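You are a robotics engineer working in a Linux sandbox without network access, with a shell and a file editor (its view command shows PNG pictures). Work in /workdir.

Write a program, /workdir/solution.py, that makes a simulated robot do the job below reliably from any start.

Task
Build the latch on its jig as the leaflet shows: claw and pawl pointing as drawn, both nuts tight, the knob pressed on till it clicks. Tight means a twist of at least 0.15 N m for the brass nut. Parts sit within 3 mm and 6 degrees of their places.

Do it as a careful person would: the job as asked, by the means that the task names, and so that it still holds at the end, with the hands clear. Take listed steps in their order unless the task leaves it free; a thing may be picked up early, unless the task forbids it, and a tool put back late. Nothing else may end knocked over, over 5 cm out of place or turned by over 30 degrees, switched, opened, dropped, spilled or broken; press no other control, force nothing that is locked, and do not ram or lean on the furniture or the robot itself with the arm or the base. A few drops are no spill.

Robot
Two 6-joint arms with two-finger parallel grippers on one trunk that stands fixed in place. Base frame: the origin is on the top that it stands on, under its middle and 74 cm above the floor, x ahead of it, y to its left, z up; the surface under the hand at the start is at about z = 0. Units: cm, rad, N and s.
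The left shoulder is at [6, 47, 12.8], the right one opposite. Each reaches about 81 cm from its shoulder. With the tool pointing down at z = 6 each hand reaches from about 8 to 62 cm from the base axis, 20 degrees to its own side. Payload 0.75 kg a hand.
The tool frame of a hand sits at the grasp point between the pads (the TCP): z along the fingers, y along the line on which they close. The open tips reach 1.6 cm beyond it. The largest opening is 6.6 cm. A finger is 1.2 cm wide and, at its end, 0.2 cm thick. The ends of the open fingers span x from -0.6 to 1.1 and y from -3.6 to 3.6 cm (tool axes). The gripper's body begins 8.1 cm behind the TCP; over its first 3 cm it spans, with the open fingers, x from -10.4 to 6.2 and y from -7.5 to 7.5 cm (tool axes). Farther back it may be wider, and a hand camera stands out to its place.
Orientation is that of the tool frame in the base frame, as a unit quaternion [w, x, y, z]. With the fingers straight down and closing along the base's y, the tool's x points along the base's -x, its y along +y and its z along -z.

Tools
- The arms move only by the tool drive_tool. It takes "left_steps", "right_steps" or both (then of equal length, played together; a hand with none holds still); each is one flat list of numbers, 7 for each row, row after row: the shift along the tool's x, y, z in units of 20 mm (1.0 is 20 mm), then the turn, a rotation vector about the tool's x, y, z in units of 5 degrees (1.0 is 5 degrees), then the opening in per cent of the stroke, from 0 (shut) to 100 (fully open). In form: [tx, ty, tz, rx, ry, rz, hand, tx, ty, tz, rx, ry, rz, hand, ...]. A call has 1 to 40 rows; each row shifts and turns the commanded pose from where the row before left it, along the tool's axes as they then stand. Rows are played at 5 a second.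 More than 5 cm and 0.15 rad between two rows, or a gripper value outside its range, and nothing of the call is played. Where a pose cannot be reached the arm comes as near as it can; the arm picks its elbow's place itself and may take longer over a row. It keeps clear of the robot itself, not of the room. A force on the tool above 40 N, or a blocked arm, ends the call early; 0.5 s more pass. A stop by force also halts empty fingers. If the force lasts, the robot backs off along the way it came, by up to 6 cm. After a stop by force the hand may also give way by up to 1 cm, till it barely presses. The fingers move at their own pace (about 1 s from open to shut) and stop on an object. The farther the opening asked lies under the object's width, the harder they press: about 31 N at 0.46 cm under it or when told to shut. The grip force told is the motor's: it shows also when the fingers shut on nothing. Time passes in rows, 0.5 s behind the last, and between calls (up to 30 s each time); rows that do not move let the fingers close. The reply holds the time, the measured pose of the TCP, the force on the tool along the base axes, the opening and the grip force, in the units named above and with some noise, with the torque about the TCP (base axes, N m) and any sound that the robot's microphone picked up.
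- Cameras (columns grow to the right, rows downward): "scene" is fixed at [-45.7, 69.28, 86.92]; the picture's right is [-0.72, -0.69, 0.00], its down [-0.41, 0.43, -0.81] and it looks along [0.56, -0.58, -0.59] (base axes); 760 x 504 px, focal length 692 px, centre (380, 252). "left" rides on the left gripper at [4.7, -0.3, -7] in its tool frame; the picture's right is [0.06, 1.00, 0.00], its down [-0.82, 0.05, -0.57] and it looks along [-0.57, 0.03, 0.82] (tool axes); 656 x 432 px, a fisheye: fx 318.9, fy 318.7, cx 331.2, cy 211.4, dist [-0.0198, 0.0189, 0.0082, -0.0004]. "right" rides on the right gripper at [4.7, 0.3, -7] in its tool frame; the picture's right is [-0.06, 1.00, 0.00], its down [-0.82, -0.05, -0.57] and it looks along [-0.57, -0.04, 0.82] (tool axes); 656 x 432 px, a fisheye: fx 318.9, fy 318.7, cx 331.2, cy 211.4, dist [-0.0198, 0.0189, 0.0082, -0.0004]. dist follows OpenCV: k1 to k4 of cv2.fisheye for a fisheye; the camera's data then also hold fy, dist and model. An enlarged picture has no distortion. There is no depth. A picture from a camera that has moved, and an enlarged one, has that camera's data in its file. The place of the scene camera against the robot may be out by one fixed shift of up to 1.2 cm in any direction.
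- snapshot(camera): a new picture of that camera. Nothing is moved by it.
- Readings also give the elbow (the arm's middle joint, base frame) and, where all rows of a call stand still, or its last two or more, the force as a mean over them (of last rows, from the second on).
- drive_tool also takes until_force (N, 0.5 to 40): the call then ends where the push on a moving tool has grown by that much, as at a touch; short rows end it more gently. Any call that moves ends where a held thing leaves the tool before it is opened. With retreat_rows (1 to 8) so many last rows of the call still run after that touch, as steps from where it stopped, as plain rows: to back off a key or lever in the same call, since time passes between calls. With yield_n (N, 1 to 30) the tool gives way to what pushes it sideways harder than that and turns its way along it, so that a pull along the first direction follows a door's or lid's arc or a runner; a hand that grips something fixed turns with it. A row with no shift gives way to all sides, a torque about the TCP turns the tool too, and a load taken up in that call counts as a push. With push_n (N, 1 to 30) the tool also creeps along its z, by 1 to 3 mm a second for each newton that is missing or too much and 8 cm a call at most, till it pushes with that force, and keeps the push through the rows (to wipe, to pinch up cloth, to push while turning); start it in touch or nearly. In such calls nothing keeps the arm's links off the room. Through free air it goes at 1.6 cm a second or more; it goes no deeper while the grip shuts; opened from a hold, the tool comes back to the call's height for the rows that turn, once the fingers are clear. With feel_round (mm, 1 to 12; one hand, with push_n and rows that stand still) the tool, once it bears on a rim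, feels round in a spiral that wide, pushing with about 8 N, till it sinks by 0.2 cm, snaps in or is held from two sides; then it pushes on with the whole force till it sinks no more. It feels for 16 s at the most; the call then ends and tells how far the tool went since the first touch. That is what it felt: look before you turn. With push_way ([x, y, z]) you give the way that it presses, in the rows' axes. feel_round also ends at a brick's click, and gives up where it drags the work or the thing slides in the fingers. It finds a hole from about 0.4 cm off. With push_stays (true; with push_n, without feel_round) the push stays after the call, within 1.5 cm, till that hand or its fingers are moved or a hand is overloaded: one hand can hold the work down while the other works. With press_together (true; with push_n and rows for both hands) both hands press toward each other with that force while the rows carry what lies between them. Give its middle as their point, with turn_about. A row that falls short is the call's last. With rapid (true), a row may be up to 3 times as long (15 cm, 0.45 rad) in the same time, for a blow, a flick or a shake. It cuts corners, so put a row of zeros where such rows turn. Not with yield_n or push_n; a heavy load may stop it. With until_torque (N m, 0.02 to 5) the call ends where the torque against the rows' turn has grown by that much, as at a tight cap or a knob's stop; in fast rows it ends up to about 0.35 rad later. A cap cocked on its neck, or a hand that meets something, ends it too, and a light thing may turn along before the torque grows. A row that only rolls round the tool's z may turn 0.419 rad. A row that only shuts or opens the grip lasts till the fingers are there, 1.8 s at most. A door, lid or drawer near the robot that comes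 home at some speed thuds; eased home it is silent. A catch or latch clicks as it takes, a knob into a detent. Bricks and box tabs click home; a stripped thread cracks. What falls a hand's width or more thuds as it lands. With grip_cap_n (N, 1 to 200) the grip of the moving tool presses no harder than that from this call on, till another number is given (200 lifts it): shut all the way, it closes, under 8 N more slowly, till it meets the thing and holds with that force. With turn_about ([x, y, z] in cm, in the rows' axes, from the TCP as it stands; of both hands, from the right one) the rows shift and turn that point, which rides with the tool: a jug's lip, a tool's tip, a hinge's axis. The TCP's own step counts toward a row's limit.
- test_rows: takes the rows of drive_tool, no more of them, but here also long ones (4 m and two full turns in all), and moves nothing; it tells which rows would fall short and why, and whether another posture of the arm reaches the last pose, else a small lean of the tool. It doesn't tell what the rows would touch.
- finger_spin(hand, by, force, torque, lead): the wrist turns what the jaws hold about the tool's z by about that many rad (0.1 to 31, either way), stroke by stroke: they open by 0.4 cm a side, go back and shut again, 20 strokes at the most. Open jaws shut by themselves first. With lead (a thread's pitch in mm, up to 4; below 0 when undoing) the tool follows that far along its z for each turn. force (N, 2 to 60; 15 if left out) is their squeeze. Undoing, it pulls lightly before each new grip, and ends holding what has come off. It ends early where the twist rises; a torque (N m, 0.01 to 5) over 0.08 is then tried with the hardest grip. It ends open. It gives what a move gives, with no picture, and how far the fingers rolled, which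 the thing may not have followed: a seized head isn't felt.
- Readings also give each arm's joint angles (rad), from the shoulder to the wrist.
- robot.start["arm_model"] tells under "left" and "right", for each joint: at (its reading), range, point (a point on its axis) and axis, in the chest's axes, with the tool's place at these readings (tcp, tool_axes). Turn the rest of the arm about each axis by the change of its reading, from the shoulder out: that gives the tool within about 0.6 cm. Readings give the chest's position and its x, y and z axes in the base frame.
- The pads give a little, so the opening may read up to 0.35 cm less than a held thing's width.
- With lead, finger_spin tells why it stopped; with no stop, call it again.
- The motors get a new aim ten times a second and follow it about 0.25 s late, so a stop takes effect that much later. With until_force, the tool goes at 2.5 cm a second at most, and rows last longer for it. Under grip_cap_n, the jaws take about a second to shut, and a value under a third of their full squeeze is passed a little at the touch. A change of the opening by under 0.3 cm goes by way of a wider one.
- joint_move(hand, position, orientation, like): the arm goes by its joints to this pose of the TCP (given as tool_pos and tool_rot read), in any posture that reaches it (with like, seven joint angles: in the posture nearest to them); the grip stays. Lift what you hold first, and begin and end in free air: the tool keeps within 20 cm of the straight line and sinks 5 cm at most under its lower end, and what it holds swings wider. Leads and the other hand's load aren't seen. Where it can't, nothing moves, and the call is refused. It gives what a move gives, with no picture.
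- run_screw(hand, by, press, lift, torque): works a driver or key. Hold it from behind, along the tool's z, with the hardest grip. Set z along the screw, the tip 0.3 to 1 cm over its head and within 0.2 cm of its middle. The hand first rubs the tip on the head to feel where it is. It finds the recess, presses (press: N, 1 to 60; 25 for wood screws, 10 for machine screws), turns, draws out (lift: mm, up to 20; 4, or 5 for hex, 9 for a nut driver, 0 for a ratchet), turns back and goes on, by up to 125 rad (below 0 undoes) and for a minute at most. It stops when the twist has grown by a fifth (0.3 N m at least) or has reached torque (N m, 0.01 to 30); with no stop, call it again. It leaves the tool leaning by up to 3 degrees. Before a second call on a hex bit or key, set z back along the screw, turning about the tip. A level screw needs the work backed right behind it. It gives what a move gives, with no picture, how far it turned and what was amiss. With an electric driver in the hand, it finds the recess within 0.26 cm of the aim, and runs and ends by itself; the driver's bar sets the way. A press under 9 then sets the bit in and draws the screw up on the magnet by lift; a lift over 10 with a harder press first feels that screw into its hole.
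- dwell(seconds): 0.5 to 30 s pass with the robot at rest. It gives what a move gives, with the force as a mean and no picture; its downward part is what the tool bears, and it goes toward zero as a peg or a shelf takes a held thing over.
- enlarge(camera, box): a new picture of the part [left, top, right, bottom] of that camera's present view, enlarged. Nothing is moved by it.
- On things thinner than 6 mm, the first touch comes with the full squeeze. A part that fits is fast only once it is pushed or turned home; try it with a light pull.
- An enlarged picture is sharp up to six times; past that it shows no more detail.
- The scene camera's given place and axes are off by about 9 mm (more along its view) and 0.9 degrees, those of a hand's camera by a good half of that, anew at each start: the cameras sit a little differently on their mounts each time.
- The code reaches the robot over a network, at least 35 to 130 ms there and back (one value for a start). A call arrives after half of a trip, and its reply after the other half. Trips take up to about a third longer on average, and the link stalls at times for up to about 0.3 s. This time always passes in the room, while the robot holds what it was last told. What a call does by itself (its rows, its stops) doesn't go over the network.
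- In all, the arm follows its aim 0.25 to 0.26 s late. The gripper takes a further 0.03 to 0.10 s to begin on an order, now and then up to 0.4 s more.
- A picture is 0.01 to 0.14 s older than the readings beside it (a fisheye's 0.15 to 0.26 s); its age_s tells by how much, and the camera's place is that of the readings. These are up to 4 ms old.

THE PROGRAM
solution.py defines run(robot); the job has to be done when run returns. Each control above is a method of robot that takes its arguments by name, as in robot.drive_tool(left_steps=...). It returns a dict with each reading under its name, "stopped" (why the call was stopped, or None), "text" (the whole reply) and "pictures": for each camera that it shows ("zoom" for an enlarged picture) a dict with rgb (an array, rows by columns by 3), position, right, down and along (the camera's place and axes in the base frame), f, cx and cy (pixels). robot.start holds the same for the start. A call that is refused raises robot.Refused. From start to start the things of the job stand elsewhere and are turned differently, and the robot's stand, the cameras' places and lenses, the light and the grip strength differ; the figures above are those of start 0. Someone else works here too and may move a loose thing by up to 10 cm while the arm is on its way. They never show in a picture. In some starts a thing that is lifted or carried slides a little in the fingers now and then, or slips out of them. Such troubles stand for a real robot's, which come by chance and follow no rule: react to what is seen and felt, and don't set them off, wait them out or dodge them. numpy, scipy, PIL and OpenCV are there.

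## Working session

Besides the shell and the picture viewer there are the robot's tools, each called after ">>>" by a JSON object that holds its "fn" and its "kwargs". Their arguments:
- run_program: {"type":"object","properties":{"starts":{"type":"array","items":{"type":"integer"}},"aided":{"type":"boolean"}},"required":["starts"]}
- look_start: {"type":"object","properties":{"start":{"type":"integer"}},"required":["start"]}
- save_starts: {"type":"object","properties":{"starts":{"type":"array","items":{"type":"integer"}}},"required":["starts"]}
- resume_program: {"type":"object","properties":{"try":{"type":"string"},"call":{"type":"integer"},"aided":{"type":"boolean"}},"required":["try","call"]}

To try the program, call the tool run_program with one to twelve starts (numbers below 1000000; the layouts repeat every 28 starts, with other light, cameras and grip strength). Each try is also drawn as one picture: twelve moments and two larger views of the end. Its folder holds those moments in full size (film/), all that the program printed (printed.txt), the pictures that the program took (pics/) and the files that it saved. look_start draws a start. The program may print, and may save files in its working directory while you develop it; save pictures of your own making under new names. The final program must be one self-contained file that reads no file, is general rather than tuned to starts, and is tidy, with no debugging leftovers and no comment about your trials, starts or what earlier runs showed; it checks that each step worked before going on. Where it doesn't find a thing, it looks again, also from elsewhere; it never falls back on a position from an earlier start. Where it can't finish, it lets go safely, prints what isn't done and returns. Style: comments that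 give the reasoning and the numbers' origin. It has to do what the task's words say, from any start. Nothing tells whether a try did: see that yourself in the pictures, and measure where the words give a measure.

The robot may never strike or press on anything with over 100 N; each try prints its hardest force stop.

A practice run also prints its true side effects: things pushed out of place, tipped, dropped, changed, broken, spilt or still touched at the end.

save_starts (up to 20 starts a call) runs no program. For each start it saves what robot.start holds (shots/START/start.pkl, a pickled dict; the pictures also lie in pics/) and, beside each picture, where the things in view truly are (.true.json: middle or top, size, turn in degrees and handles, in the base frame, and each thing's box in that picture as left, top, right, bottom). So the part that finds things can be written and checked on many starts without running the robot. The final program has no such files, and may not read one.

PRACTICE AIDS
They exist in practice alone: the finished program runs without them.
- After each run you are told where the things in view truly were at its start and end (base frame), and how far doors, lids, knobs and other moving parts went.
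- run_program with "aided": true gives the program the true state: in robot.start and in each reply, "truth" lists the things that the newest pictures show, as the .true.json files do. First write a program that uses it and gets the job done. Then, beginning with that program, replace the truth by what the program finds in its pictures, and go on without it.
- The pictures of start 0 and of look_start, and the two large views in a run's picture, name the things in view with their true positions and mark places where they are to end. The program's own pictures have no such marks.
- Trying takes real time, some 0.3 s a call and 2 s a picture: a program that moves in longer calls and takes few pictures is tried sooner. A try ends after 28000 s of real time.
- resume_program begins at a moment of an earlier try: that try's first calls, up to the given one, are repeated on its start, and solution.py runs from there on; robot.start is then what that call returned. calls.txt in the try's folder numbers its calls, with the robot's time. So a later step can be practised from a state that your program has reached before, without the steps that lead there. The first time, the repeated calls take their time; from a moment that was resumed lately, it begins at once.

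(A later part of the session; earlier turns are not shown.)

```bash
cd /workdir; cat src/d_arm.py src/h_plan.py
```

```text
# ----------------------------------------------------------------------------------------------
# The arms. Joint angles are in rad and always as read; poses of the tool are true ones.
# ----------------------------------------------------------------------------------------------
JOINTS = [0, 1, 3, 4, 5, 6]  # the third of the seven listed joints does not exist on these arms
DOWN = pose(R=np.diag([-1.0, 1.0, -1.0]))  # fingers straight down, closing along the base's y
STROKE = 66.0
# Usable ranges: inside the true ones, and away from the stretched elbow and the straight wrist.
LOWEST, HIGHEST = np.array([-2.2, -1.3, 0.5, -2.0, 0.35, -2.95]), np.array([2.2, 1.2, 3.0, 2.0, 2.1, 2.95])
# Measured from aims and readings of each joint: where it rests against its aim and how much farther
# friction holds it back (in rad, and in rad per N m of weight), and its stiffness (N mm per rad).
SAG = np.array([(0, -6, 6, 0, 1, 0), (0, 3.6, 0, 7.5, 2, 0)]) / 1000
FRICTION = np.array([(2.7, 3, 5, 3, 3, 3), (0, 1.3, 0, 0, 0, 0)]) / 1000
STIFFNESS = np.array([100, 120, 100, 25, 25, 25]) * 1000
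# The hand as balls in the tool's frame (x, y, z, radius): rail, motor, wrist and the two cameras.
HAND = np.array([(0, 50, -96, 34), (0, -50, -96, 34), (0, 0, -100, 40), (0, 0, -150, 45), (0, 0, -200, 45),
                 (47, 0, -80, 17), (-45, 0, -135, 25), (-77, 0, -112, 36)], float)


class Trouble(Exception):
    """Something did not go as planned; the step may be tried again."""


class Stopped(Trouble):
    """The robot ended a move early."""


class Refusal(Trouble):
    """The robot would not begin a move."""


class Missing(Trouble):
    """A part is not where it was believed to be."""

    def __init__(self, thing):
        super().__init__(f'the {thing.kind} is lost from sight')
        self.thing = thing


class Arm:
    """One arm: its joints, how far their readings are off, and where it has been told to be."""

    def __init__(self, robot, side):
        self.robot, self.side = robot, side
        model = robot.start['arm_model'][side]
        at, axes = np.array(model['at'])[JOINTS], np.array(model['axis'])[JOINTS]
        points = np.vstack([np.array(model['point'])[JOINTS], model['tcp']]) * 10
        self.shoulder = points[1] + np.array(robot.start['chest position']) * 10
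        upper, fore, tool = np.diff(points[[1, 2, 4, 6]], axis=0)
        self.upper, self.fore, self.tool = np.linalg.norm([upper, fore, tool], axis=1)
        self.bend = math.atan2(upper @ cross(axes[1], UP), upper[2]) - at[1]  # the upper arm's lean at zero
        self.sign = np.sign([axes[0][2], 1, 1, axes[3] @ fore, 1, axes[5] @ tool])
        # Offsets of the six joints, their give under weight, and the twist of the camera on its mount.
        self.errors = np.zeros(18)
        self.load, self.clicked = None, False
        self.read(robot.start)
        self.lens = robot.start['pictures'][side]
        self.camera_mount = inv(self.told) @ camera_pose(self.lens)
        self.lag, self.grip, self.verdicts, self.set_out = np.zeros(6), 100.0, {}, (self.q, self.q)
        self.setbacks = []  # postures in which something went wrong
        self.forget_aim()

    # --- Geometry

    def frames(self, q):
        """The frames of the six joints, each with z along its link, and that of the tool."""
        a = np.degrees(q * self.sign)
        waist = shift(*self.shoulder) @ turn('z', a[0])
        upper = waist @ turn('y', a[1] + math.degrees(self.bend))
        fore = upper @ shift(0, 0, self.upper) @ turn('y', a[2] - math.degrees(self.bend))
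        rolled = fore @ shift(0, 0, self.fore) @ turn('z', a[3])
        wrist = rolled @ turn('y', a[4])
        hand = wrist @ turn('z', a[5])
        return waist, upper, fore, rolled, wrist, hand, hand @ shift(0, 0, self.tool)

    def screws(self, frames):
        """The twist, in the base frame, of a unit turn of each joint, as columns."""
        axes = np.array([T[:3, k] for T, k in zip(frames, (2, 1, 1, 2, 1, 2))]) * self.sign[:, None]
        return np.c_[cross([T[:3, 3] for T in frames[:6]], axes), axes].T

    def torques(self, q, back, newtons):
        """The joints' torques (N mm) of a downward force on the hand, so far behind the TCP."""
        frames = self.frames(q)
        return -newtons * np.r_[UP, cross(apply(frames[6], (0, 0, -back)), UP)] @ self.screws(frames)

    def weight_torques(self, q):
        """Roughly what the arm's own weight, some 15 N at the hand, asks of each joint (N m)."""
        return self.torques(q, 130, 15) / 1000

    def offsets(self, q):
        return self.errors[:6] + self.errors[6:12] * self.weight_torques(q)

    def pose_at(self, q):
        return self.frames(q + self.offsets(q))[6]

    def elbow_angles(self, out, up):
        """Shoulder and elbow for a wrist that far out from the shoulder and above it, or None."""
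        cosine = (out ** 2 + up ** 2 - self.upper ** 2 - self.fore ** 2) / (2 * self.upper * self.fore)
        if abs(cosine) > 1:
            return None
        fold = math.acos(cosine)
        lean = math.atan2(out, up) - math.atan2(self.fore * math.sin(fold), self.upper + self.fore * cosine)
        return lean - self.bend, fold + self.bend

    def inverse(self, T):
        """The joint angles of the plain chain for a pose, elbow up, or None."""
        x, y, z = T[:3, 3] - self.tool * T[:3, 2] - self.shoulder
        waist, angles = math.atan2(y, x), self.elbow_angles(math.hypot(x, y), z)
        if angles is None:
            return None
        R = (turn('z', math.degrees(waist)) @ turn('y', math.degrees(sum(angles)))).T @ T
        wrist = math.atan2(R[1, 2], R[0, 2]), math.acos(np.clip(R[2, 2], -1, 1)), math.atan2(R[2, 1], -R[2, 0])
        return np.r_[waist, angles, wrist] * self.sign

    def joints_for(self, T, slack=0.0):
        """The readings at which the tool truly is at T, or None if they are not usable."""
        q = self.inverse(T)
        if q is None:
            return None
        q = q - self.offsets(q)
        return q if (q > LOWEST - slack).all() and (q < HIGHEST + slack).all() else None

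    def between(self, start, end, mm=30.0, rad=0.12):
        """Postures from start (left out) to end; the wrist's radius and height change evenly, so it never dips."""
        def polar(q):
            x, y, z = self.frames(q)[4][:3, 3] - self.shoulder
            return np.array([q[0], math.hypot(x, y), z, q[3], q[1] + q[2] + q[4], q[5]])

        a, b = polar(start), polar(end)
        change = np.abs(b - a)
        angles = change[3] + change[4]
        travel = math.hypot(change[0] * max(a[1], b[1]), change[1], change[2]) + self.tool * angles
        count = max(math.ceil(travel / mm), math.ceil((change[0] + angles + change[5]) / rad), 1)
        path = []
        for waist, out, up, roll, pitch, spin in np.linspace(a, b, count + 1)[1:]:
            lean, fold = self.elbow_angles(out, up)
            path.append(np.array([waist, lean, fold, roll, pitch - lean - fold, spin]))
        return path

    def tucked(self, waist, spin=0.0):
        """A posture with the hand drawn in and pointing down, some 18 cm over the table."""
        lean, fold = self.elbow_angles(260, 265)
        return np.array([waist, lean, fold, 0, math.pi - lean - fold - 0.15, spin])

    def line(self, T, mm, start=None):
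        """Postures along the straight way to a pose."""
        start = self.pose_at(self.wanted) if start is None else start
        path = [self.joints_for(step, slack=0.09) for step in blend(start, T, mm)]
        if any(q is None for q in path):
            raise Trouble(f'the {self.side} hand cannot reach along its way')
        return path

    def balls(self, q, opening):
        """Links, hand and the roots of the fingers as balls in the base frame; the links come first."""
        frames = self.frames(q + self.offsets(q))
        links = [np.r_[apply(frames[k], (0, 0, z)), r] for k, r in ((1, 45), (2, 38)) for z in (70, 140, 210, 280)]
        hand = np.vstack([HAND] + [(3, side * (opening / 2 + 15), -52, 30) for side in (1, -1)])
        return np.vstack([links, np.c_[apply(frames[6], hand[:, :3]), hand[:, 3]]]), frames[6]

    def foot(self):
        """The arm's foot as balls, from its plate up to the shoulder."""
        x, y, z = self.shoulder
        return np.vstack([np.c_[circle(x, y, 92, 16), np.zeros(16), np.full(16, 16)], (x, y, 40, 75), (x, y, z, 60)])

    # --- Readings

    def read(self, reply):
        w, x, y, z = reply[self.side + '_tool_rot']
        self.told = pose(np.array(reply[self.side + '_tool_pos']) * 10, Rotation.from_quat([x, y, z, w]).as_matrix())
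        # The pose is told more finely than the angles, so these are worked out from it.
        listed, q = np.array(reply[self.side + '_joint angles'])[JOINTS], self.inverse(self.told)
        self.q = q if q is not None and np.abs(q - listed).max() < 0.03 else listed
        self.opening = reply[self.side + '_opening'] * 10
        self.force = np.array(reply[self.side + '_wrist_force'])
        self.torque = np.array(reply[self.side + '_torque'])
        self.clicked |= 'snap' in reply['text'] or 'click' in reply['text']

    @property
    def T(self):
        return self.pose_at(self.q)

    def camera(self, told):
        """The true pose of the camera, from the one that a picture tells."""
        return self.T @ inv(self.frames(self.q)[6]) @ told @ untwist(self.errors[12:])

    def slopes(self):
        """The tool's twist in the base frame for a unit change of each joint's offset and give."""
        screws = self.screws(self.frames(self.q + self.offsets(self.q)))
        return np.c_[screws, screws * self.weight_torques(self.q)]

    def nudge(self, change):
        self.errors += change

    # --- Moves

    def call(self, control, **arguments):
        """Run one of the robot's controls. After a stop, the aim that the motors hold is no longer known."""
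        try:
            reply = getattr(self.robot, control)(**arguments)
        except self.robot.Refused as refusal:
            self.forget_aim()
            raise Refusal(str(refusal)) from refusal
        self.read(reply)
        if reply['stopped']:
            self.forget_aim()
        if self.load and self.opening < 1:
            raise Missing(self.load)
        return reply

    def forget_aim(self):
        self.wanted, self.heading, self.aim_known = self.q, np.zeros(6), False
        self.aim = self.aim_for(self.q)

    def aim_for(self, q, push=0.0):
        """The aim that leads each joint by its sag and, in the way that it turns, by its friction.

        A push (N, downwards) is asked of the joints by their stiffness: an aim that just lay lower
        would also swing the soft wrist, and shove the work sideways.
        """
        weight = self.weight_torques(q)
        lead = self.heading * (FRICTION[0] + FRICTION[1] * np.abs(weight)) - SAG[0] - SAG[1] * weight - self.lag
        return q + lead + self.torques(q, 0, push) / STIFFNESS

    def restate_aim(self):
        """Rows are steps from the last aim; a joint move on the spot says outright where that is.

        Right by the robot's body that is refused. Rows can still lead away from there, if a few mm off.
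        """
        T = self.frames(self.aim)[6]
        x, y, z, w = Rotation.from_matrix(T[:3, :3]).as_quat().tolist()
        with contextlib.suppress(Refusal):
            reply = self.call('joint_move', hand=self.side, position=(T[:3, 3] / 10).tolist(),
                              orientation=[w, x, y, z], like=np.insert(self.aim, 2, 0).tolist())
            self.aim_known = not reply['stopped']

    def rows(self, start, end):
        """The rows from one aim to another, each within the drive's limits of 5 cm and 0.15 rad."""
        step = twist(inv(self.frames(start)[6]) @ self.frames(end)[6])
        pieces = max(1, math.ceil(np.linalg.norm(step[:3]) / 48), math.ceil(np.linalg.norm(step[3:]) / 0.145))
        stops = [self.frames(aim)[6] for aim in np.linspace(start, end, pieces + 1)]
        steps = [twist(inv(before) @ after) for before, after in itertools.pairwise(stops)]
        return [[*step[:3] / 20, *np.degrees(step[3:]) / 5, self.grip] for step in steps]

    def allowed(self, q):
        """Whether the robot's own guard, which keeps wide of all its body, lets the arm take this posture."""
        key = tuple(np.round(q / 0.01))
        if key not in self.verdicts:
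            step = twist(inv(self.frames(self.aim)[6]) @ self.frames(self.aim_for(q))[6])
            row = np.r_[step[:3] / 20, np.degrees(step[3:]) / 5, self.grip].tolist()
            self.verdicts[key] = self.robot.test_rows(**{self.side + '_steps': row})['text']
        return 'no clear posture' not in self.verdicts[key]

    def follow(self, path, push=0.0, rest=0):
        """Lead the joints through these postures, one a row, then stand for `rest` rows."""
        if not self.aim_known:
            self.restate_aim()
        rows, self.set_out = [], (self.q, self.wanted)
        for q in path:
            self.heading = np.clip(self.heading + 2 * (q - self.wanted) / FRICTION[0], -1, 1)
            self.wanted, before, self.aim = q, self.aim, self.aim_for(q, push)
            rows += self.rows(before, self.aim)
        self.play(rows, rest)

    def unbend(self):
        """Bring back an elbow that is stretched or past its stretch, where drawing the hand in would fold it wrongly.

        The hand is tipped inwards with the wrist at its stop (2.2 rad), which leaves the drive only the elbow for it.
        """
        if self.q[2] < 0.33 and self.q[4] > 1.8:
            bent = self.q + (0.6 - self.q[2]) * np.array([0, -0.5, 1, 0, 0, 0])
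            bent[4] = 2.18
            self.follow(np.linspace(self.q, bent, 7)[1:], rest=2)

    def roll(self, to, step=0.4, rest=0, **stops):
        """Turn the last joint alone; rows that do no more than that may be this long (rad)."""
        if not self.aim_known:
            self.restate_aim()
        change = (to - self.wanted[5]) * np.eye(6)[5]
        count = int(abs(change[5]) / step) + 1
        self.wanted, self.aim = self.wanted + change, self.aim + change
        self.play([[0, 0, 0, 0, 0, self.sign[5] * np.degrees(change[5]) / 5 / count, self.grip]] * count, rest, **stops)

    def play(self, moves, rest, **stops):
        rows = moves + [[0, 0, 0, 0, 0, 0, self.grip]] * rest
        for first in range(0, len(rows), 40):
            steps = {self.side + '_steps': np.ravel(rows[first:first + 40]).tolist()}
            reply = self.call('drive_tool', **steps, **stops)
            if reply['stopped']:
                raise Stopped(reply['stopped'])
            if 'out of reach' in reply['text']:
                self.forget_aim()
                if moves:  # a wrist that stands wound up against a tight nut is told to fall short, too
                    raise Trouble(f'the {self.side} arm fell short')

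    def learn_lag(self, gain):
        """In free air, what is left between the readings and the wanted posture is more lag.

        A joint that stands still while its aim comes up from behind tells nothing of that.
        """
        error, went, asked = self.q - self.wanted, self.q - self.set_out[0], self.wanted - self.set_out[1]
        waiting = (np.abs(went) < 0.3 * np.abs(asked)) & (error * asked > 0) & (np.abs(asked) > 0.001)
        self.lag = np.clip(self.lag + gain * error * ~waiting, -0.05, 0.05)

    def set_opening(self, mm):
        self.grip = float(np.clip(100 * mm / STROKE, 0, 100))
        self.follow([], rest=3)


# ----------------------------------------------------------------------------------------------
# Choosing a hand and a grip that suit both where a part lies and where it goes.
# ----------------------------------------------------------------------------------------------
STANDOFF = 45.0  # the hand comes in and leaves along its own axis over this distance
SPARE = 12.0     # the fingers open this much wider than the part


class Grip(NamedTuple):
    T: np.ndarray  # the tool's pose in the part's frame
    width: float
    cost: float


class Plan(NamedTuple):
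    cost: float
    arm: Arm
    grip: Grip
    goal: np.ndarray


def pinches(face, low, width, angles, pitches=(0, 10, 20, 30, 40, -10, -20, -30), cost=0):
    """Grips from above a frame of the part, with the fingertips down at that height in it.

    At angle 0 they close along the frame's y. A negative pitch brings the camera down towards the work.
    """
    grips = []
    for angle, pitch in itertools.product(angles, pitches):
        G = turn('z', angle) @ turn('y', pitch) @ DOWN
        x, y, _ = apply(G, (3.8, 0, TIP - 3))  # the middle of the pads' ends
        lowest = apply(G, [(-1.2, 0, TIP), (8.8, 0, TIP)])[:, 2].min()
        lean = pitch / (30 if pitch > 0 else 20)
        grips.append(Grip(face @ shift(-x, -y, low - lowest) @ G, width, cost + lean ** 2))
    return grips


def coaxial(low, width):
    """Grips whose axis is that of a round part, to turn it or to press it."""
    return [Grip(shift(0, 0, low + TIP) @ turn('z', angle) @ DOWN, width, 0.0) for angle in range(0, 360, 15)]


ON_FLANGE = FLANGE @ turn('x', -90) @ shift(-2.5, -1.2, 0)
GRIPS = {  # bracket and strap are taken less deep only where the table is in the way
    'bolt': pinches(np.eye(4), HEAD + 3.5, 10.8, range(0, 360, 15)),
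    'bracket': pinches(ON_FLANGE, 5.5, 2.4, (0, 180)) + pinches(ON_FLANGE, 9.5, 2.4, (0, 180), cost=2),
    'pawl': pinches(shift(-9, 15, 0), 1.2, 20.5, (-54, 126)),
    'claw': pinches(shift(0.5, -22, 0), 1.2, 33.8, (-95.4, 84.6)),
    'strap': pinches(np.eye(4), -2.0, 19.0, (0, 180)) + pinches(np.eye(4), 0.5, 19.0, (0, 180), cost=2),
    'nut': pinches(np.eye(4), 3.0, 20.5, range(0, 360, 15)),
    'knob': pinches(np.eye(4), 14.0, 18.0, range(0, 360, 15)),
}
FITTING_GRIPS = GRIPS | {'nut': coaxial(2.5, 20.5)}
# These would not fit in on the jig, but they may free a part that lies awkwardly.
GRIPS['bracket'] = GRIPS['bracket'] + pinches(HOOK @ turn('x', -90) @ shift(5, -1.15, 0), 5, 2.3, (0, 180), cost=6)
GRIPS['pawl'] = GRIPS['pawl'] + pinches(shift(15, 1, 0), 1.2, 18.0, (0, 180))
GRIPS['claw'] = GRIPS['claw'] + pinches(shift(2, -3.6, 0), 1.2, 23.7, (0, 180))
# How high over its place a part is before it can be moved sideways, and the fingers once they have left it.
RISE = {'bolt': 35.0, 'bracket': 39.0, 'pawl': 36.0, 'claw': 36.0, 'strap': 28.0, 'nut': 22.0, 'knob': 22.0}
# Where a toppled part can be pinched: a point of it, the angle (any, if it is round) and the width.
CROSSWISE = {
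    'bolt': [((0, 0, 16), None, 10.8), ((0, 0, 4), None, 21.9)],
    'nut': [((0, 0, 8), None, 20.5)], 'knob': [((0, 0, 19.5), None, 18.2)],
    'pawl': [((15, 1, 4.2), 0, 18.0), ((-9, 15, 4.2), -54, 20.5)],
    'claw': [((0.5, -22, 4.2), 84.6, 33.8), ((2, -3.6, 4.2), 0, 23.7)],
}
STEEP = (40, -50)  # the hand can lean this far, either way, with its fingertips at the table
# A toppled part may be let go leaning so far, well short of its balance: it then falls the right way up.
# A knob that stands on its cap is first laid on its side.
LEANS = {'bolt': (11, 20), 'nut': (0, 10, 20), 'knob': (4, 12, 100), 'pawl': (60, 65, 70), 'claw': (65, 70, 75)}


def twins(kind, step=15):
    """The turns about its own axis that leave a part as it was."""
    return np.arange(0, 360, KINDS[kind].period or step)


def lying_at(thing, T, spot, angles=range(0, 360, 45)):
    """Poses of the thing, leaning as at T and turned by these angles, on the table at that spot."""
    centred = shift(*-apply(T, thing.shape.middle()) * (1, 1, 0)) @ thing.shape.grounded(T)
    return [shift(*spot) @ turn('z', angle) @ centred for angle in angles]


def crosswise_grips(thing, pinch, pitches):
    """Grips from above for a toppled part, as deep as what it lies on allows."""
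    point, angle, width = pinch
    if angle is None:
        angle = math.degrees(math.atan2(thing.T[2, 1], thing.T[2, 0]))
    frame = shift(*point) @ turn('z', angle)
    x, y, z, height = (thing.shape.grounded(thing.T) @ frame)[2]
    low = max(-5.5, 1.2 + abs(y) * (width + SPARE) / 2 - height)
    grips = pinches(frame @ turn('y', math.degrees(math.atan2(x, z))), low, width, (0, 180), pitches)
    return [grip for grip in grips  # those for which no wider piece of the part is in the way
            if finger_gap(np.insert(apply(inv(grip.T), thing.dots), 3, 0, axis=1), width + 3, width + SPARE) > 0]


class Planner(Finder):
    def effort(self, arm, T, grip, obstacles, rise, least=0.0):
        """How awkward it is to hold a part that is at T, to lift it and to leave it; inf if that cannot be."""
        tool, postures = T @ grip.T, []
        tips = [(x, y * (grip.width + SPARE) / 2, TIP) for x in (-1.2, 8.8) for y in (-1, 1)]
        if apply(tool, tips)[:, 2].min() < least - 1:
            return math.inf
        # The fingertips end just over what the part lies on, whose height is known to 2 mm: that is no obstacle.
        for P in (raised(tool, rise), tool @ shift(0, 0, -rise), raised(tool, 2)):
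            postures.append(arm.joints_for(P, slack=-least / 30))
            if postures[-1] is None:
                return math.inf
        obstacles = obstacles[np.linalg.norm(obstacles[:, :3] - tool[:3, 3], axis=1) < 350]
        gap = min(self.gap(arm, q, obstacles, grip.width, grip.width + SPARE) for q in postures)
        if gap < least or np.abs(np.diff(postures, axis=0)).max() > 1:
            return math.inf
        to_limits = np.minimum(postures - LOWEST, HIGHEST - postures).min(0)
        stretch = np.interp(postures[-1][2], (0.5, 0.8, 1.2), (2.0, 0.4, 0))  # a stretched arm sags and sticks more
        setbacks = sum(2 * math.exp(-(np.linalg.norm(postures[-1] - q) / 0.4) ** 2) for q in arm.setbacks)
        return 3 / (gap - least + 1) + 8 * (np.maximum(0.3 - to_limits, 0) ** 2).sum() + stretch + setbacks

    def plan(self, thing, T, goals, grips, arms=None):
        """The best way to take the thing from T to one of the goals, which are (cost, pose) pairs, or None."""
        best = Plan(math.inf, None, None, None)
        for arm in arms or self.arms:
            obstacles = self.obstacles(arm, ignore=[thing], parked=True)
            for grip in sorted(grips, key=lambda grip: grip.cost):
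                if grip.cost >= best.cost:
                    break
                pick = grip.cost + self.effort(arm, T, grip, obstacles, STANDOFF, self.clearance)
                for cost, goal in goals:
                    if pick + cost < best.cost:
                        cost += pick + self.effort(arm, goal, grip, obstacles, RISE[thing.kind], self.clearance)
                        tools = [P @ grip.T @ shift(0, 0, -back) for P in (T, goal) for back in (0, STANDOFF)]
                        if cost < best.cost and all(self.permitted(arm, tool) for tool in tools):
                            best = Plan(cost, arm, grip, goal)
        return best if best.arm else None

    def free_spots(self, thing):
        """Places for the thing's middle with room for the fingers round it, the handiest for both arms first."""
        spots = np.insert(np.mgrid[130:460:25, -300:301:25].reshape(2, -1).T, 2, 0.0, axis=1)
        balls = np.vstack([self.obstacles(arm, ignore=[thing], parked=True) for arm in self.arms])
        balls = balls[balls[:, 2] - balls[:, 3] < 60]
        room = (cdist(spots[:, :2], balls[:, :2]) - balls[:, 3]).min(1) - thing.shape.radius()
        for jig in self.known('jig'):
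            room[np.linalg.norm(spots - jig.T[:3, 3], axis=1) < 90] = 0
        reach = cdist(spots, [arm.shoulder for arm in self.arms]).max(1)
        order = np.argsort(reach - 4 * np.minimum(room, 45))
        return spots[order][room[order] > 15]

    def plan_to_table(self, thing, stops, grips):
        """The best move to one of the three handiest places that will do; stops(place) gives its goals."""
        plans = (self.plan(thing, thing.T, stops(spot), grips) for spot in self.free_spots(thing)[:90:3])
        return min(itertools.islice(filter(None, plans), 3), key=lambda plan: plan.cost, default=None)

    def plan_relay(self, thing, goals):
        """A first move to a free place on the table, from where the thing can be taken to one of the goals."""
        def stops(spot):
            poses = lying_at(thing, np.eye(4), spot, np.arange(0, KINDS[thing.kind].period or 1, 45))
            onward = [(self.plan(thing, T, goals, FITTING_GRIPS[thing.kind]), T) for T in poses]
            return [(plan.cost, T @ turn('z', angle)) for plan, T in onward if plan for angle in twins(thing.kind, 60)]

        return self.plan_to_table(thing, stops, GRIPS[thing.kind])

    def plan_righting(self, thing):
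        """A move that turns a toppled part up: the hand takes it leaning one way and leaves it leaning the other.

        If it does not lie suitably for that, a move that lays it so.
        """
        def upright(grips, spot):
            leaning = [(lean, untwist(np.r_[0, 0, 0, way * math.radians(lean) * grips[0].T[:3, 1]]))
                       for lean in LEANS[thing.kind] if lean < tilt_of(thing.T) - 10 for way in (1, -1)]
            return [(lean / 10, goal) for lean, T in leaning for goal in lying_at(thing, T, spot, range(0, 360, 30))]

        def suitable(spot):
            poses = lying_at(thing, thing.shape.resting(thing.T), spot, range(0, 360, 30))
            onward = [(self.plan(thing, T, upright(steep[0], spot), steep[0]), T) for T in poses]
            return [(plan.cost, T) for plan, T in onward if plan]

        steep = list(filter(None, (crosswise_grips(thing, pinch, STEEP) for pinch in CROSSWISE[thing.kind])))
        for grips in steep:
            plan = self.plan_to_table(thing, functools.partial(upright, grips), grips)
            if plan:
                return plan
        grips = [grip for pinch in CROSSWISE[thing.kind] for grip in crosswise_grips(thing, pinch, range(-40, 41, 10))]
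        return self.plan_to_table(thing, suitable, grips) if steep else None
```

```bash
cd /workdir; cat src/a_geom.py; sed -n 40,200p src/b_shapes.py
```

```text
import contextlib
import functools
import itertools
import math
from typing import NamedTuple

import cv2
import numpy as np
from scipy.linalg import block_diag
from scipy.spatial import ConvexHull
from scipy.spatial.distance import cdist
from scipy.spatial.transform import Rotation


# ----------------------------------------------------------------------------------------------
# Poses. Lengths are in mm, poses are 4 x 4 matrices, and angles are in degrees unless noted.
# ----------------------------------------------------------------------------------------------
UP = np.array([0.0, 0.0, 1.0])


def pose(p=(0, 0, 0), R=None):
    T = np.eye(4)
    T[:3, 3] = p
    if R is not None:
        T[:3, :3] = R
    return T


def turn(axis, degrees):
    i, j = {'x': (1, 2), 'y': (2, 0), 'z': (0, 1)}[axis]
    T = np.eye(4)
    T[i, i] = T[j, j] = math.cos(math.radians(degrees))
    T[j, i] = math.sin(math.radians(degrees))
    T[i, j] = -T[j, i]
    return T


def shift(x, y, z):
    return pose((x, y, z))


def inv(T):
    return pose(-T[:3, :3].T @ T[:3, 3], T[:3, :3].T)


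def apply(T, points):
    return np.asarray(points, float) @ T[:3, :3].T + T[:3, 3]


def apart(A, B, points):
    """How far each of these points of a body lies, at pose A, from where it lies at pose B."""
    return apply(A, points) - apply(B, points)


def twist(T):
    """The shift (mm) and the rotation vector (rad) of a pose."""
    return np.r_[T[:3, 3], Rotation.from_matrix(T[:3, :3]).as_rotvec()]


def untwist(v):
    return pose(v[:3], Rotation.from_rotvec(v[3:]).as_matrix())


def blend(A, B, mm, degrees=3.0):
    """Poses on the straight way from A (left out) to B, in steps of at most that size."""
    way = twist(inv(A) @ B)
    count = max(math.ceil(np.linalg.norm(way[:3]) / mm), math.ceil(np.degrees(np.linalg.norm(way[3:])) / degrees), 1)
    return [A @ untwist(way * (i + 1) / count) for i in range(count)]


def raised(T, mm):
    return shift(0, 0, mm) @ T


def unit(v):
    return v / (np.linalg.norm(v, axis=-1, keepdims=True) + 1e-12)


def cross(a, b):
    a, b = np.asarray(a), np.asarray(b)
    return a[..., [1, 2, 0]] * b[..., [2, 0, 1]] - a[..., [2, 0, 1]] * b[..., [1, 2, 0]]


def yaw_of(T):
    return np.degrees(np.arctan2(T[1, 0] - T[0, 1], T[0, 0] + T[1, 1]))


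def tilt_of(T):
    return np.degrees(np.arccos(np.clip(T[2, 2], -1, 1)))


def wrap(angle, period=360.0):
    return (angle + period / 2) % period - period / 2


def adjoint(T):
    """Carries a small twist from the frame T into the frame that T is given in."""
    R, p = T[:3, :3], T[:3, 3]
    return np.block([[R, cross(p, R.T).T], [np.zeros((3, 3)), R]])


# ----------------------------------------------------------------------------------------------
# Shapes: stacks of rings, kept as edges (to be found in pictures) and triangles (which hide them).
# ----------------------------------------------------------------------------------------------
class Shape:
    def __init__(self, edges, sides, weight, triangles, normals):
        self.edges = edges          # (n, 2, 3) end points
        self.sides = sides          # (n, 2, 3) normals of the two faces that meet there
        self.weight = weight        # (n, 2) trust in the edge as an outline and as a crease
        self.triangles = triangles  # (m, 3, 3)
        self.normals = normals      # (m, 3) outward; a triangle wound against it is a hole

    def __add__(self, other):
        return Shape(*(np.concatenate(pair) for pair in zip(vars(self).values(), vars(other).values())))

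    def at(self, T):
        R = T[:3, :3]
        return Shape(apply(T, self.edges), self.sides @ R.T, self.weight,
                     apply(T, self.triangles), self.normals @ R.T)

    def trusted(self, factor):
        return Shape(self.edges, self.sides, self.weight * factor, self.triangles, self.normals)

    def corners(self):
        return self.edges.reshape(-1, 3)

    def middle(self):
        return (self.corners().min(0) + self.corners().max(0)) / 2

    def radius(self):
        return np.linalg.norm(self.corners() - self.middle(), axis=1).max()

    def dots(self, spacing):
        """Points along the edges, about so far apart."""
        counts = (np.linalg.norm(self.edges[:, 1] - self.edges[:, 0], axis=1) / spacing).astype(int) + 2
        points = np.concatenate([np.linspace(a, b, n) for (a, b), n in zip(self.edges, counts)])
        return points[np.unique(np.round(points / spacing), axis=0, return_index=True)[1]]

    def grounded(self, T):
        """That pose, raised or lowered till the shape touches the table."""
        return raised(T, -apply(T, self.corners())[:, 2].min())

    def resting(self, T):
        """The pose in which the shape comes to rest on the table if it is let go at T."""
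        volumes = np.linalg.det(self.triangles)
        centre = volumes @ self.triangles.sum(1) / (4 * volumes.sum())
        planes, down = ConvexHull(self.corners() - centre).equations, -T[2, :3]
        for _ in range(8):  # it tips onto the face of its hull that its weight points through
            down = planes[(planes[:, :3] @ down / -planes[:, 3]).argmax(), :3]
        pivot = min(apply(T, self.corners()), key=lambda corner: corner[2])
        tipping = Rotation.align_vectors([-UP], [T[:3, :3] @ down])[0].as_matrix()
        return self.grounded(pose(pivot, tipping) @ shift(*-pivot) @ T)


def loft(outlines, heights, crease=0.3):
    """The solid through outlines of equally many corners, lowest first; clockwise ones make a hole."""
    ring = np.array([np.c_[o, np.full(len(o), z)] for o, z in zip(outlines, heights)], float)
    ahead = np.roll(ring, -1, axis=1)
    wall = unit(cross(ahead[1:] - ring[:-1], ring[1:] - ahead[:-1]))
    lid = np.broadcast_to(UP, (1,) + ring.shape[1:])
    faces = np.concatenate([-lid, wall, lid])

    def join(*columns):
        return np.stack(columns, axis=2).reshape(-1, len(columns), 3)

    edges = np.concatenate([join(ring, ahead), join(ring[:-1], ring[1:])])
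    sides = np.concatenate([join(faces[:-1], faces[1:]), join(np.roll(wall, 1, axis=1), wall)])
    sharp = (sides[:, 0] * sides[:, 1]).sum(1) < 0.85
    ends, next_ends = ring[[0, -1]], ahead[[0, -1]]
    triangles = np.concatenate([
        join(ring[:-1], ahead[:-1], ahead[1:]), join(ring[:-1], ahead[1:], ring[1:]),
        join(ends[:1] * UP, next_ends[:1], ends[:1]), join(ends[1:] * UP, ends[1:], next_ends[1:])])
    normals = np.concatenate([wall, wall, -lid, lid]).reshape(-1, 3)
    return Shape(edges, sides, np.c_[np.ones(len(edges)), crease * sharp], triangles, normals)


def inset(outline, by):
    along = unit(np.roll(outline, -1, axis=0) - outline)
    left = along[:, ::-1] * [-1, 1]
    before = np.roll(left, 1, axis=0)
    return outline + by * (left + before) / (1 + (left * before).sum(1, keepdims=True))


def plate(outline, z0, z1, bevel=0.0, holes=(), crease=0.3):
    shape = None
    for o in [np.array(outline, float)] + [h[::-1] for h in holes]:
        if bevel:
            part = loft([inset(o, bevel), o, o, inset(o, bevel)], [z0, z0 + bevel, z1 - bevel, z1], crease)
        else:
            part = loft([o, o], [z0, z1], crease)
        shape = part if shape is None else shape + part
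    return shape


def circle(x, y, radius, corners=24, first=0.0):
    a = np.radians(first) + np.arange(corners) * 2 * np.pi / corners
    return np.c_[x + radius * np.cos(a), y + radius * np.sin(a)]


def box(x0, x1, y0, y1):
    return np.array([(x0, y0), (x1, y0), (x1, y1), (x0, y1)], float)


def turned(profile, x=0.0, y=0.0, corners=32, bore=False, crease=0.3):
    """A solid of revolution (or a bore) from (radius, height) pairs."""
    return loft([circle(x, y, r, corners)[::-1 if bore else 1] for r, _ in profile], [z for _, z in profile], crease)


def hidden(points, shape):
    """Which points are covered by the shape; both are given in the camera's frame."""
    corners = shape.triangles.reshape(-1, 3)
    if not len(points) or corners[:, 2].min() > points[:, 2].max():
        return np.zeros(len(points), bool)
    if corners[:, 2].min() > 1:
        rays, own = points[:, :2] / points[:, 2:], corners[:, :2] / corners[:, 2:]
        if (rays.min(0) > own.max(0)).any() or (rays.max(0) < own.min(0)).any():
            return np.zeros(len(points), bool)
    a, b, c = shape.triangles.transpose(1, 0, 2)
    depth = (shape.normals * a).sum(1)
    front = depth < 0
    a, b, c, normals, depth = a[front], b[front], c[front], shape.normals[front], depth[front]
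    winding = np.sign((cross(b - a, c - a) * normals).sum(1)).astype(np.float32)
    # The points are drawn 0.4 mm towards the camera, so that their own faces do not hide them.
    p = (points - 0.4 * unit(points)).astype(np.float32)
    hit = p @ normals.T.astype(np.float32) < depth - 0.05
    for u, v in ((a, b), (b, c), (c, a)):
        hit &= p @ (cross(u, v) * winding[:, None]).T.astype(np.float32) < 0
    return hit @ winding > 0.5
    hook = [(-0.5, 1.2), (13.4, 1.2), (13.4, 11.3), (5.6, 11.3), (5.6, 16.2), (8.1, 16.2), (8.1, 20), (-0.5, 20)]
    return (plate(outline, 0, SHEET, 0.35, holes)
            + plate(box(-49.9, 29.7, 1, 18.9), 0, 2.4, 0.3).at(FLANGE).trusted(0.6)
            + plate(hook, 0, 2.3, 0.3).at(HOOK).trusted(0.3))


def pawl_shape():
    outline = [(-25.4, 22.3), (-10.7, -1.2), (-8.3, -6.7), (-3.6, -10.0), (2.2, -10.4), (45.3, -2.1),
               (45.0, 3.7), (7.3, 11.1), (-11.2, 33.3), (-19.2, 37.2), (-26.9, 31.3)]
    return (plate(outline, 0, LEVER, 0.55, [circle(0, 0, 5.8)], crease=0.6)
            + turned([(2.95, LEVER), (2.95, PIN_TOP - 0.9), (2.05, PIN_TOP)], *PIN, corners=20, crease=0.6))


def claw_shape():
    outline = [(-20, -2), (-15, -7), (-17, -29), (-13, -43), (-8, -43), (-7, -20), (-2, -15.5), (6, -15.5),
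               (11, -20), (11, -38), (15.9, -38), (18, -17), (8.1, -1.5), (7.6, 3.1), (4.9, 6.6), (0.6, 8.2),
               (-2.9, 7.5), (-5.7, 5.7), (-6.9, 4), (-21, 4)]
    return plate(outline, 0, LEVER, 0.55, [circle(0, 0, 5.8)])


def strap_shape():
    half = np.linalg.norm(PIVOTS[1])
    outline = np.r_[circle(half, 0, 9.5, 12, -90)[:7], circle(-half, 0, 9.5, 12, 90)[:7]]
    return plate(outline, 0, STRAP, 0.55, [circle(-half, 0, 4.5), circle(half, 0, 4.5)])


def rest_shape(length):
    """Two bars and the low link between them, on which the bracket or the strap lies ready."""
    return (plate(box(-30, -20, -length / 2, length / 2), 0, REST_HEIGHT, 0.4)
            + plate(box(20, 30, -length / 2, length / 2), 0, REST_HEIGHT, 0.4)
            + plate(box(-20, 20, -5, 5), 0, 6, 0.4).trusted(0.3))


def leaflet_shape():
    """The A3 board with its nine printed frames, leaning back from its foot. Unseen ribs make its face an obstacle."""
    frames = [plate(box(x, x + 134.4, y, y + 86.4), -0.3, 0.1, crease=0.5).trusted(0.5)
              for x in (-201.6, -67.2, 67.2) for y in (8, 94.4, 180.8)]
    ribs = [plate(box(-200, 200, y, y + 27), -1.5, -1).trusted(0) for y in range(27, 270, 54)]
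    board = plate(box(-210, 210, 0, 297), -2, 0, crease=1.0)
    return sum(frames + ribs, board).at(shift(0, 0, 9.5) @ turn('x', 59.8))


def fingers_shape(opening, slack=0.0):
    """Both fingers in the tool's frame, each grown by slack. Only their wedges are true to size."""
    wedge = [(-26, -15.85, 16.95, 3.95, 19.0), (TIP, -1.2, 8.8, -0.15, 1.55)]  # z, x from, to, y from, to
    root = [(-62, -18, 22, 7.5, 27), (-54, -24, 29, 7, 27), (-46, -23, 30, 6, 26), (-38, -20, 21, 5.2, 23), wedge[0]]
    fingers = []
    for side, (levels, trust) in itertools.product((1, -1), ((wedge, 1), (root, 0))):
        outlines = [box(x0 - slack, x1 + slack, *sorted(side * (opening / 2 + y) for y in (y0 - slack, y1 + slack)))
                    for _, x0, x1, y0, y1 in levels]
        fingers.append(loft(outlines, [level[0] + slack for level in levels], 0.5).trusted(trust))
    shape = sum(fingers[1:], fingers[0])
    shape.weight[shape.edges[:, :, 2].max(1) < -20] = 0
    return shape


SHAPES = {
    'leaflet': leaflet_shape(), 'bracket rest': rest_shape(60), 'strap rest': rest_shape(40),
    'jig': jig_shape(), 'bracket': bracket_shape(), 'pawl': pawl_shape(), 'claw': claw_shape(), 'strap': strap_shape(),
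    'bolt': plate(circle(0, 0, 10.97, 6), 0, HEAD, 0.55, crease=0.6) + turned(
        [(5.38, HEAD), (5.38, SHOULDER - 1.35), (3.97, SHOULDER), (3.97, BOLT_LENGTH - 1.1), (2.87, BOLT_LENGTH)],
        crease=0.6),
    'nut': turned([(9.4, 0), (10.25, 1), (10.25, NUT_HEIGHT - 1), (9.4, NUT_HEIGHT)], crease=0.5) + turned(
        [(5.1, 0), (4.4, 0.7), (4.4, NUT_HEIGHT - 0.7), (5.1, NUT_HEIGHT)], bore=True, crease=0.5),
    'knob': turned([(7.35, 0), (7.95, 0.6), (7.95, 14), (9.17, 18.2), (9.17, 23), (7, KNOB_HEIGHT)]),
}
```

```bash
cd /workdir; cat src/c_view.py
```

```text
# ----------------------------------------------------------------------------------------------
# Pictures, and fitting the shapes' edges to them.
# ----------------------------------------------------------------------------------------------
class Body:
    """A shape at a pose."""

    def __init__(self, shape, T):
        self.shape, self.T = shape, T


class View:
    """A pinhole picture; T is the camera's pose (x right, y down, z along the view)."""

    def __init__(self, picture):
        self.T = self.told = camera_pose(picture)
        self.rgb = np.asarray(picture['rgb'])[..., :3]
        self.size = np.array(self.rgb.shape[1::-1])
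        self.f = float(picture['f'])
        self.centre = np.array([picture['cx'], picture['cy']]) - 0.5
        self.cache = {}

    def pixels(self, points):
        """Where points of the camera's frame appear."""
        return self.f * points[..., :2] / np.maximum(points[..., 2:], 1e-3) + self.centre

    def project(self, points):
        return self.pixels(apply(inv(self.T), points))

    def on_level(self, pixels, height=0.0):
        """Where the rays through these pixels meet the level of that height."""
        rays = np.insert((pixels - self.centre) / self.f, 2, 1.0, axis=-1) @ self.T[:3, :3].T
        return self.T[:3, 3] + rays * (height - self.T[2, 3]) / np.minimum(rays[..., 2:], -1e-3)

    def scale(self, point):
        """Pixels per mm at that point."""
        return self.f / max(apply(inv(self.T), point)[2], 10.0)

    def inside(self, pixels, margin=3):
        return ((pixels > margin) & (pixels < self.size - 1 - margin)).all(-1)

    def sample(self, pixels, blur):
        if blur not in self.cache:
            self.cache[blur] = cv2.GaussianBlur(self.rgb.astype(np.float32), (0, 0), blur)
        grid = pixels.reshape(len(pixels), -1, 2).astype(np.float32)
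        colours = cv2.remap(self.cache[blur], grid, None, cv2.INTER_LINEAR, borderMode=cv2.BORDER_REPLICATE)
        return colours.reshape(pixels.shape[:-1] + (3,))

    def edge_maps(self, cell):
        """For each of 8 directions, how clear an edge each cell of the picture holds (0 to 1)."""
        if 'edges' not in self.cache:
            image = cv2.GaussianBlur(self.rgb.astype(np.float32), (0, 0), 0.9)
            fine = image - cv2.GaussianBlur(image, (0, 0), 3.0)
            gx, gy = cv2.Sobel(fine, -1, 1, 0) / 8, cv2.Sobel(fine, -1, 0, 1) / 8
            xx, yy, xy = (cv2.blur((a * b).sum(2), (3, 3)) for a, b in ((gx, gx), (gy, gy), (gx, gy)))
            power = np.hypot(xx - yy, 2 * xy)
            strength, angle = power / (power + (1 + 0.015 * image.mean(2)) ** 2), np.arctan2(2 * xy, xx - yy)
            self.cache['edges'] = [strength * np.clip(2 * np.cos(angle - k * math.pi / 4) - 1, 0, 1) for k in range(8)]
        if ('edges', cell) not in self.cache:
            pooled = [cv2.dilate(m, np.ones((cell, cell), np.uint8))[cell // 2::cell, cell // 2::cell]
                      for m in self.cache['edges']]
            maps = np.array([cv2.GaussianBlur(m, (0, 0), 0.7) for m in pooled])
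            self.cache['edges', cell] = maps - 0.5 * maps.mean(0)  # clutter has edges in all directions
        return self.cache['edges', cell]

    def colours(self):
        """Masks of the four colours of the job's things, told from the table's by ratios, which shadows keep."""
        if 'colours' not in self.cache:
            smooth = cv2.GaussianBlur(self.rgb.astype(np.float32), (0, 0), 1.0)
            red, green, blue = np.log(smooth + 10).transpose(2, 0, 1)
            warm, yellow = red - blue, green - (red + blue) / 2
            # The table is the warmest of the large, bright faces. Against it, steel and black paint read
            # about -0.22, the strap -1.1, brass +0.65 and the knob +0.9 with a yellow of -0.5.
            plain = (green > np.percentile(green, 75) - 0.5) & (np.abs(warm - 0.25) < 0.3)
            warm -= np.percentile(warm[plain], 80) if plain.any() else 0.3
            self.cache['colours'] = {'grey': (warm < -0.125) & (warm > -0.6), 'blue': warm < -0.6,
                                     'brass': (warm > 0.25) & (yellow > -0.1), 'red': (warm > 0.25) & (yellow < -0.2)}
        return self.cache['colours']

    def silhouette(self, body):
        """The pixels that a body covers."""
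        shape, mask = body.shape.at(inv(self.T) @ body.T), np.zeros(self.size[::-1], bool)
        corners = self.pixels(shape.corners())
        low, high = (np.clip(v, 0, self.size).astype(int) for v in (corners.min(0), corners.max(0) + 2))
        if (high > low).all():
            step = int(max(high - low) / 130) + 1
            grid = np.mgrid[low[0]:high[0]:step, low[1]:high[1]:step].T + (step - 1) / 2
            far = 5000 * np.insert((grid - self.centre) / self.f, 2, 1.0, axis=2)
            covered = hidden(far.reshape(-1, 3), shape).reshape(grid.shape[:2]).repeat(step, 0).repeat(step, 1)
            mask[low[1]:high[1], low[0]:high[0]] = covered[:high[1] - low[1], :high[0] - low[0]]
        return mask


def grown(mask, pixels):
    return cv2.distanceTransform((~mask).astype(np.uint8), cv2.DIST_L2, 3) <= pixels


def camera_pose(picture):
    axes = np.array([picture['right'], picture['down'], picture['along']], float).T
    return pose(np.array(picture['position']) * 10, Rotation.from_matrix(axes).as_matrix())


class Trace:
    """Points along the edges of a body that a view should show, where other bodies do not cover them."""

    def __init__(self, view, body, others=(), most=600):
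        self.view, self.body = view, body
        shape = body.shape.at(inv(view.T) @ body.T)
        facing = (shape.sides * shape.edges[:, :1]).sum(2) < 0
        weight = np.where(facing[:, 0] != facing[:, 1], shape.weight[:, 0], shape.weight[:, 1] * facing[:, 0])
        ends = view.pixels(shape.edges)
        length = np.linalg.norm(ends[:, 1] - ends[:, 0], axis=1)
        length = np.minimum(length, 3000) * (weight > 0) * (shape.edges[:, :, 2].min(1) > 10)
        total = np.cumsum(length)
        spacing = max(np.clip(total[-1] / 150, 2, 5), total[-1] / (3 * most))
        marks = np.arange(spacing / 2, total[-1], spacing)
        index = np.searchsorted(total, marks)
        part = (1 - (total[index] - marks) / length[index])[:, None]
        points = shape.edges[index, 0] * (1 - part) + shape.edges[index, 1] * part
        keep = np.flatnonzero(~hidden(points, shape))
        possible = weight[index[keep]].sum()
        keep = keep[view.inside(view.pixels(points[keep]))]
        for other in others:
            if other is not body and len(keep):
                keep = keep[~hidden(points[keep], other.shape.at(inv(view.T) @ other.T))]
        self.shown = weight[index[keep]].sum() / max(possible, 1e-9)
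        keep = keep[::len(keep) // most + 1]
        self.weight = weight[index[keep]]
        a, b = body.shape.edges[index[keep]].transpose(1, 0, 2)
        self.points, self.along = a + part[keep] * (b - a), unit(b - a)
        self.scale = view.scale(apply(body.T, body.shape.middle()))

    def place(self):
        """The points' pixels and the edges' normals there, at the body's present pose."""
        T = inv(self.view.T) @ self.body.T
        at = self.view.pixels(apply(T, self.points))
        along = unit(self.view.pixels(apply(T, self.points + 0.1 * self.along)) - at)
        return at, along[:, ::-1] * [-1, 1]

    def slide(self, reach):
        """The shift in the picture (pixels) that lays the edges best onto it, and its merit."""
        if not len(self.points):
            return np.zeros(2), 0.0
        at, normal = self.place()
        cell = int(np.clip(round(reach / 14), 2, 6))
        n = int(reach / cell) + 1
        if ('padded', cell, n) not in self.view.cache:
            self.view.cache['padded', cell, n] = np.pad(self.view.edge_maps(cell), ((0, 0), (n, n + 1), (n, n + 1)))
        windows = np.lib.stride_tricks.sliding_window_view(
            self.view.cache['padded', cell, n], (2 * n + 1, 2 * n + 1), axis=(1, 2))
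        bins = np.round(np.arctan2(normal[:, 1], normal[:, 0]) * 8 / np.pi).astype(int) % 8
        x, y = ((at + 0.5) // cell).astype(int).T
        merit = np.tensordot(self.weight.astype(np.float32), windows[bins, y, x], 1) / (self.weight.sum() + 5)
        away = np.arange(-n, n + 1) / n
        merit *= 1 - 0.1 * (away[:, None] ** 2 + away[None] ** 2)
        row, column = np.unravel_index(merit.argmax(), merit.shape)
        return np.array([column - n, row - n], float) * cell, float(merit.max())

    def search(self, reach):
        """Find, for each point, the likeliest step in colour across the edge within reach (pixels)."""
        at, self.normal = self.place()
        step = max(0.5, reach / 12)
        offsets = np.arange(-14, 15) * step
        along = self.normal[:, ::-1] * [-1, 1]
        grid = (at[:, None, None] + offsets[None, :, None, None] * self.normal[:, None, None]
                + np.array([-2.0, 0, 2.0])[None, None, :, None] * along[:, None, None])
        colour = self.view.sample(grid, 0.7 if step < 1 else 1.2).mean(2)
        slope = (colour[:, 2:] - colour[:, :-2]) / 2
        # A shadow's soft rim is a wide slope and an edge a narrow one: take the wide part away.
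        wide = cv2.blur(slope, (9, 1), borderType=cv2.BORDER_REPLICATE)
        sharp = np.maximum(((slope - wide) * unit(slope)).sum(2), 0) / min(step, 1)
        strength = sharp / (sharp + 2 + 0.03 * colour[:, 1:-1].mean(2))
        peak = (sharp[:, 1:-1] >= sharp[:, :-2]) & (sharp[:, 1:-1] > sharp[:, 2:])
        merit = peak * strength[:, 1:-1] * np.exp(-(offsets[2:-2] / reach) ** 2)
        best = merit.argmax(1) + 1
        rows = np.arange(len(best))
        before, here, after = (sharp[rows, best + k] for k in (-1, 0, 1))
        fine = np.clip(0.5 * (before - after) / np.minimum(before - 2 * here + after, -1e-6), -0.5, 0.5)
        self.found = at + (offsets[best + 1] + fine * step)[:, None] * self.normal
        self.strength = strength[rows, best] * (merit.max(1) > 0)

    def misses(self):
        return ((self.view.project(apply(self.body.T, self.points)) - self.found) * self.normal).sum(1)

    def pull(self, reach):
        """Normal equations (H, g) for a small twist of the body that would remove the misses."""
        misses = self.misses()
        slopes = np.einsum('ni,nij->nj', self.normal, pixel_slopes(self.view, self.body.T, self.points))
        # An edge is good to half a pixel and 0.12 mm of shape; its points share these errors,
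        # so a whole body counts for no more than 25 independent ones.
        error = max(math.hypot(0.5, 0.12 * self.scale), 0.25 * reach)
        weight = self.weight * np.clip(2.5 * self.strength, 0, 1) / (1 + (misses / (1.6 * error)) ** 2) ** 2
        weight *= min(0.3, 25 / self.weight.sum()) / error ** 2
        return slopes.T @ (slopes * weight[:, None]), slopes.T @ (misses * weight)

    def support(self):
        """The share of the points that have a clear edge right under them."""
        if not len(self.points):
            return 0.0
        good = np.clip(2.5 * self.strength, 0, 1) * (np.abs(self.misses()) < max(1.1, 0.3 * self.scale))
        return float((good * self.weight).sum() / (self.weight.sum() + 2))


def pixel_slopes(view, T, points):
    """How the pixels of a body's points move with a small twist of the body, as (n, 2, 6)."""
    to_camera = inv(view.T) @ T
    p = apply(to_camera, points)
    R = to_camera[:3, :3]
    shifts = view.f / p[:, 2, None, None] * (R[:2] - (p[:, :2] / p[:, 2:])[:, :, None] * R[2])
    return np.concatenate([shifts, cross(points[:, None], shifts)], axis=2)


def likeliest(view, shape, poses, covariance, reach, others=()):
    """Slide each of the poses over the picture; returns them as moved, the best first, with their merits."""
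    tried = []
    for T in poses:
        trace = Trace(view, Body(shape, T), others, most=200)
        pixels, merit = trace.slide(reach)
        G = pixel_slopes(view, T, shape.middle()[None])[0][:, :3]
        C = covariance[:3, :3]
        tried.append((merit, T @ shift(*C @ G.T @ np.linalg.solve(G @ C @ G.T + np.eye(2), pixels))))
    return sorted(tried, key=lambda pair: -pair[0])


def fit(view, body, expected, covariance, others, reach):
    """Pull the body's edges onto the picture, searching less far in each round; returns its trace.

    The body was expected at that pose, with that covariance.
    """
    prior = np.linalg.inv(covariance)
    for i, r in enumerate([r for r in (17, 12, 9, 6, 4, 3, 2.5, 2.5) if r <= reach]):
        if i % 3 == 0:
            trace = Trace(view, body, others)
        if not len(trace.points):
            break
        trace.search(r)
        for _ in range(3):
            H, g = trace.pull(r)
            body.T = body.T @ untwist(np.linalg.solve(H + prior, -g - prior @ twist(inv(expected) @ body.T)))
    return trace


def locate(view, shape, expected, covariance, others=()):
    """Fit a shape that is expected at about this pose. If that is vague, start from several guesses."""
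    points = np.vstack([shape.middle(), shape.corners()[::len(shape.corners()) // 30 + 1]])
    G = pixel_slopes(view, expected, points)
    place, form = (math.sqrt(np.einsum('nij,jk,nik->n', g, covariance, g).max()) for g in (G[:1], G - G[0]))
    if place + form < 3.5:
        return fit(view, Body(shape, expected), expected, covariance, others, max(4, 2.6 * (place + form)))

    def merit(trace):
        return trace.support() - 0.004 * surprise(expected, trace.body.T, covariance)

    # Sliding covers the place in the picture; the guesses cover what is left, in steps of a few pixels.
    # Till a fit is clearly right, new ones are scattered ever more narrowly round the best so far.
    gain = covariance @ G[0].T @ np.linalg.inv(G[0] @ covariance @ G[0].T + np.eye(2))
    scatter = np.linalg.cholesky(covariance).T @ (np.eye(6) - gain @ G[0]).T
    random, centre, traces = np.random.default_rng(0), expected, []
    for width, slide in ((1.2, min(3 * place + 4, 200)), (0.8, 24), (0.4, 24)):
        draws = width * random.standard_normal((int(min(form ** 1.5, 60)), 6)) @ scatter
        slid = likeliest(view, shape, [centre] + [centre @ untwist(d) for d in draws], covariance, slide, others)
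        starts = zip([T for _, T in slid[:2] + slid], (6, 6, 12, 12, 17, 17)[:2 + int(form)])
        traces += [fit(view, Body(shape, T), expected, covariance, others, reach) for T, reach in starts]
        traces.append(fit(view, Body(shape, max(traces, key=merit).body.T), expected, covariance, others, 12))
        best = max(traces, key=merit)
        if form < 4 or best.support() > 0.88:
            break
        centre = best.body.T
    return best


def surprise(expected, found, covariance):
    """The squared distance of two poses, in standard deviations."""
    away = twist(inv(expected) @ found)
    return away @ np.linalg.solve(covariance, away)


def spread(T, about, mm, degrees, axes=None):
    """The covariance of a pose's twist, for errors of a point of the body along the base's or other axes."""
    sigma = np.r_[np.broadcast_to(mm, 3), np.radians(np.broadcast_to(degrees, 3))]
    carry = adjoint(inv(T) @ pose(apply(T, about), axes))
    return carry @ np.diag(sigma ** 2) @ carry.T
```

```bash
cd /workdir; python3 final.py; python3 -m pyflakes solution.py 2>/dev/null; python3 -c "
import importlib.util as u; s=u.spec_from_file_location('s','solution.py'); m=u.module_from_spec(s); s.loader.exec_module(m); print('imports', m.run)"; grep -n "print(\|time\.\|import " solution.py; cp solution.py old/final_043.py; cp -r src old/src_043; md5sum solution.py
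```

```text
word 1243 # Finding the things: patches of the right colour say where to try a shape, its edges say whether it is there.
unused {}
2289 lines
imports <function run at 0x7fb19d942660>
11:import contextlib
12:import functools
13:import itertools
14:import math
15:from typing import NamedTuple
17:import cv2
18:import numpy as np
19:from scipy.linalg import block_diag
20:from scipy.spatial import ConvexHull
21:from scipy.spatial.distance import cdist
22:from scipy.spatial.transform import Rotation
2295:        print(f'Not done: {trouble}. Not fitted: {", ".join(left) or "nothing"}.')
7491c17b928d258c6d64c612b60913dc  solution.py
```

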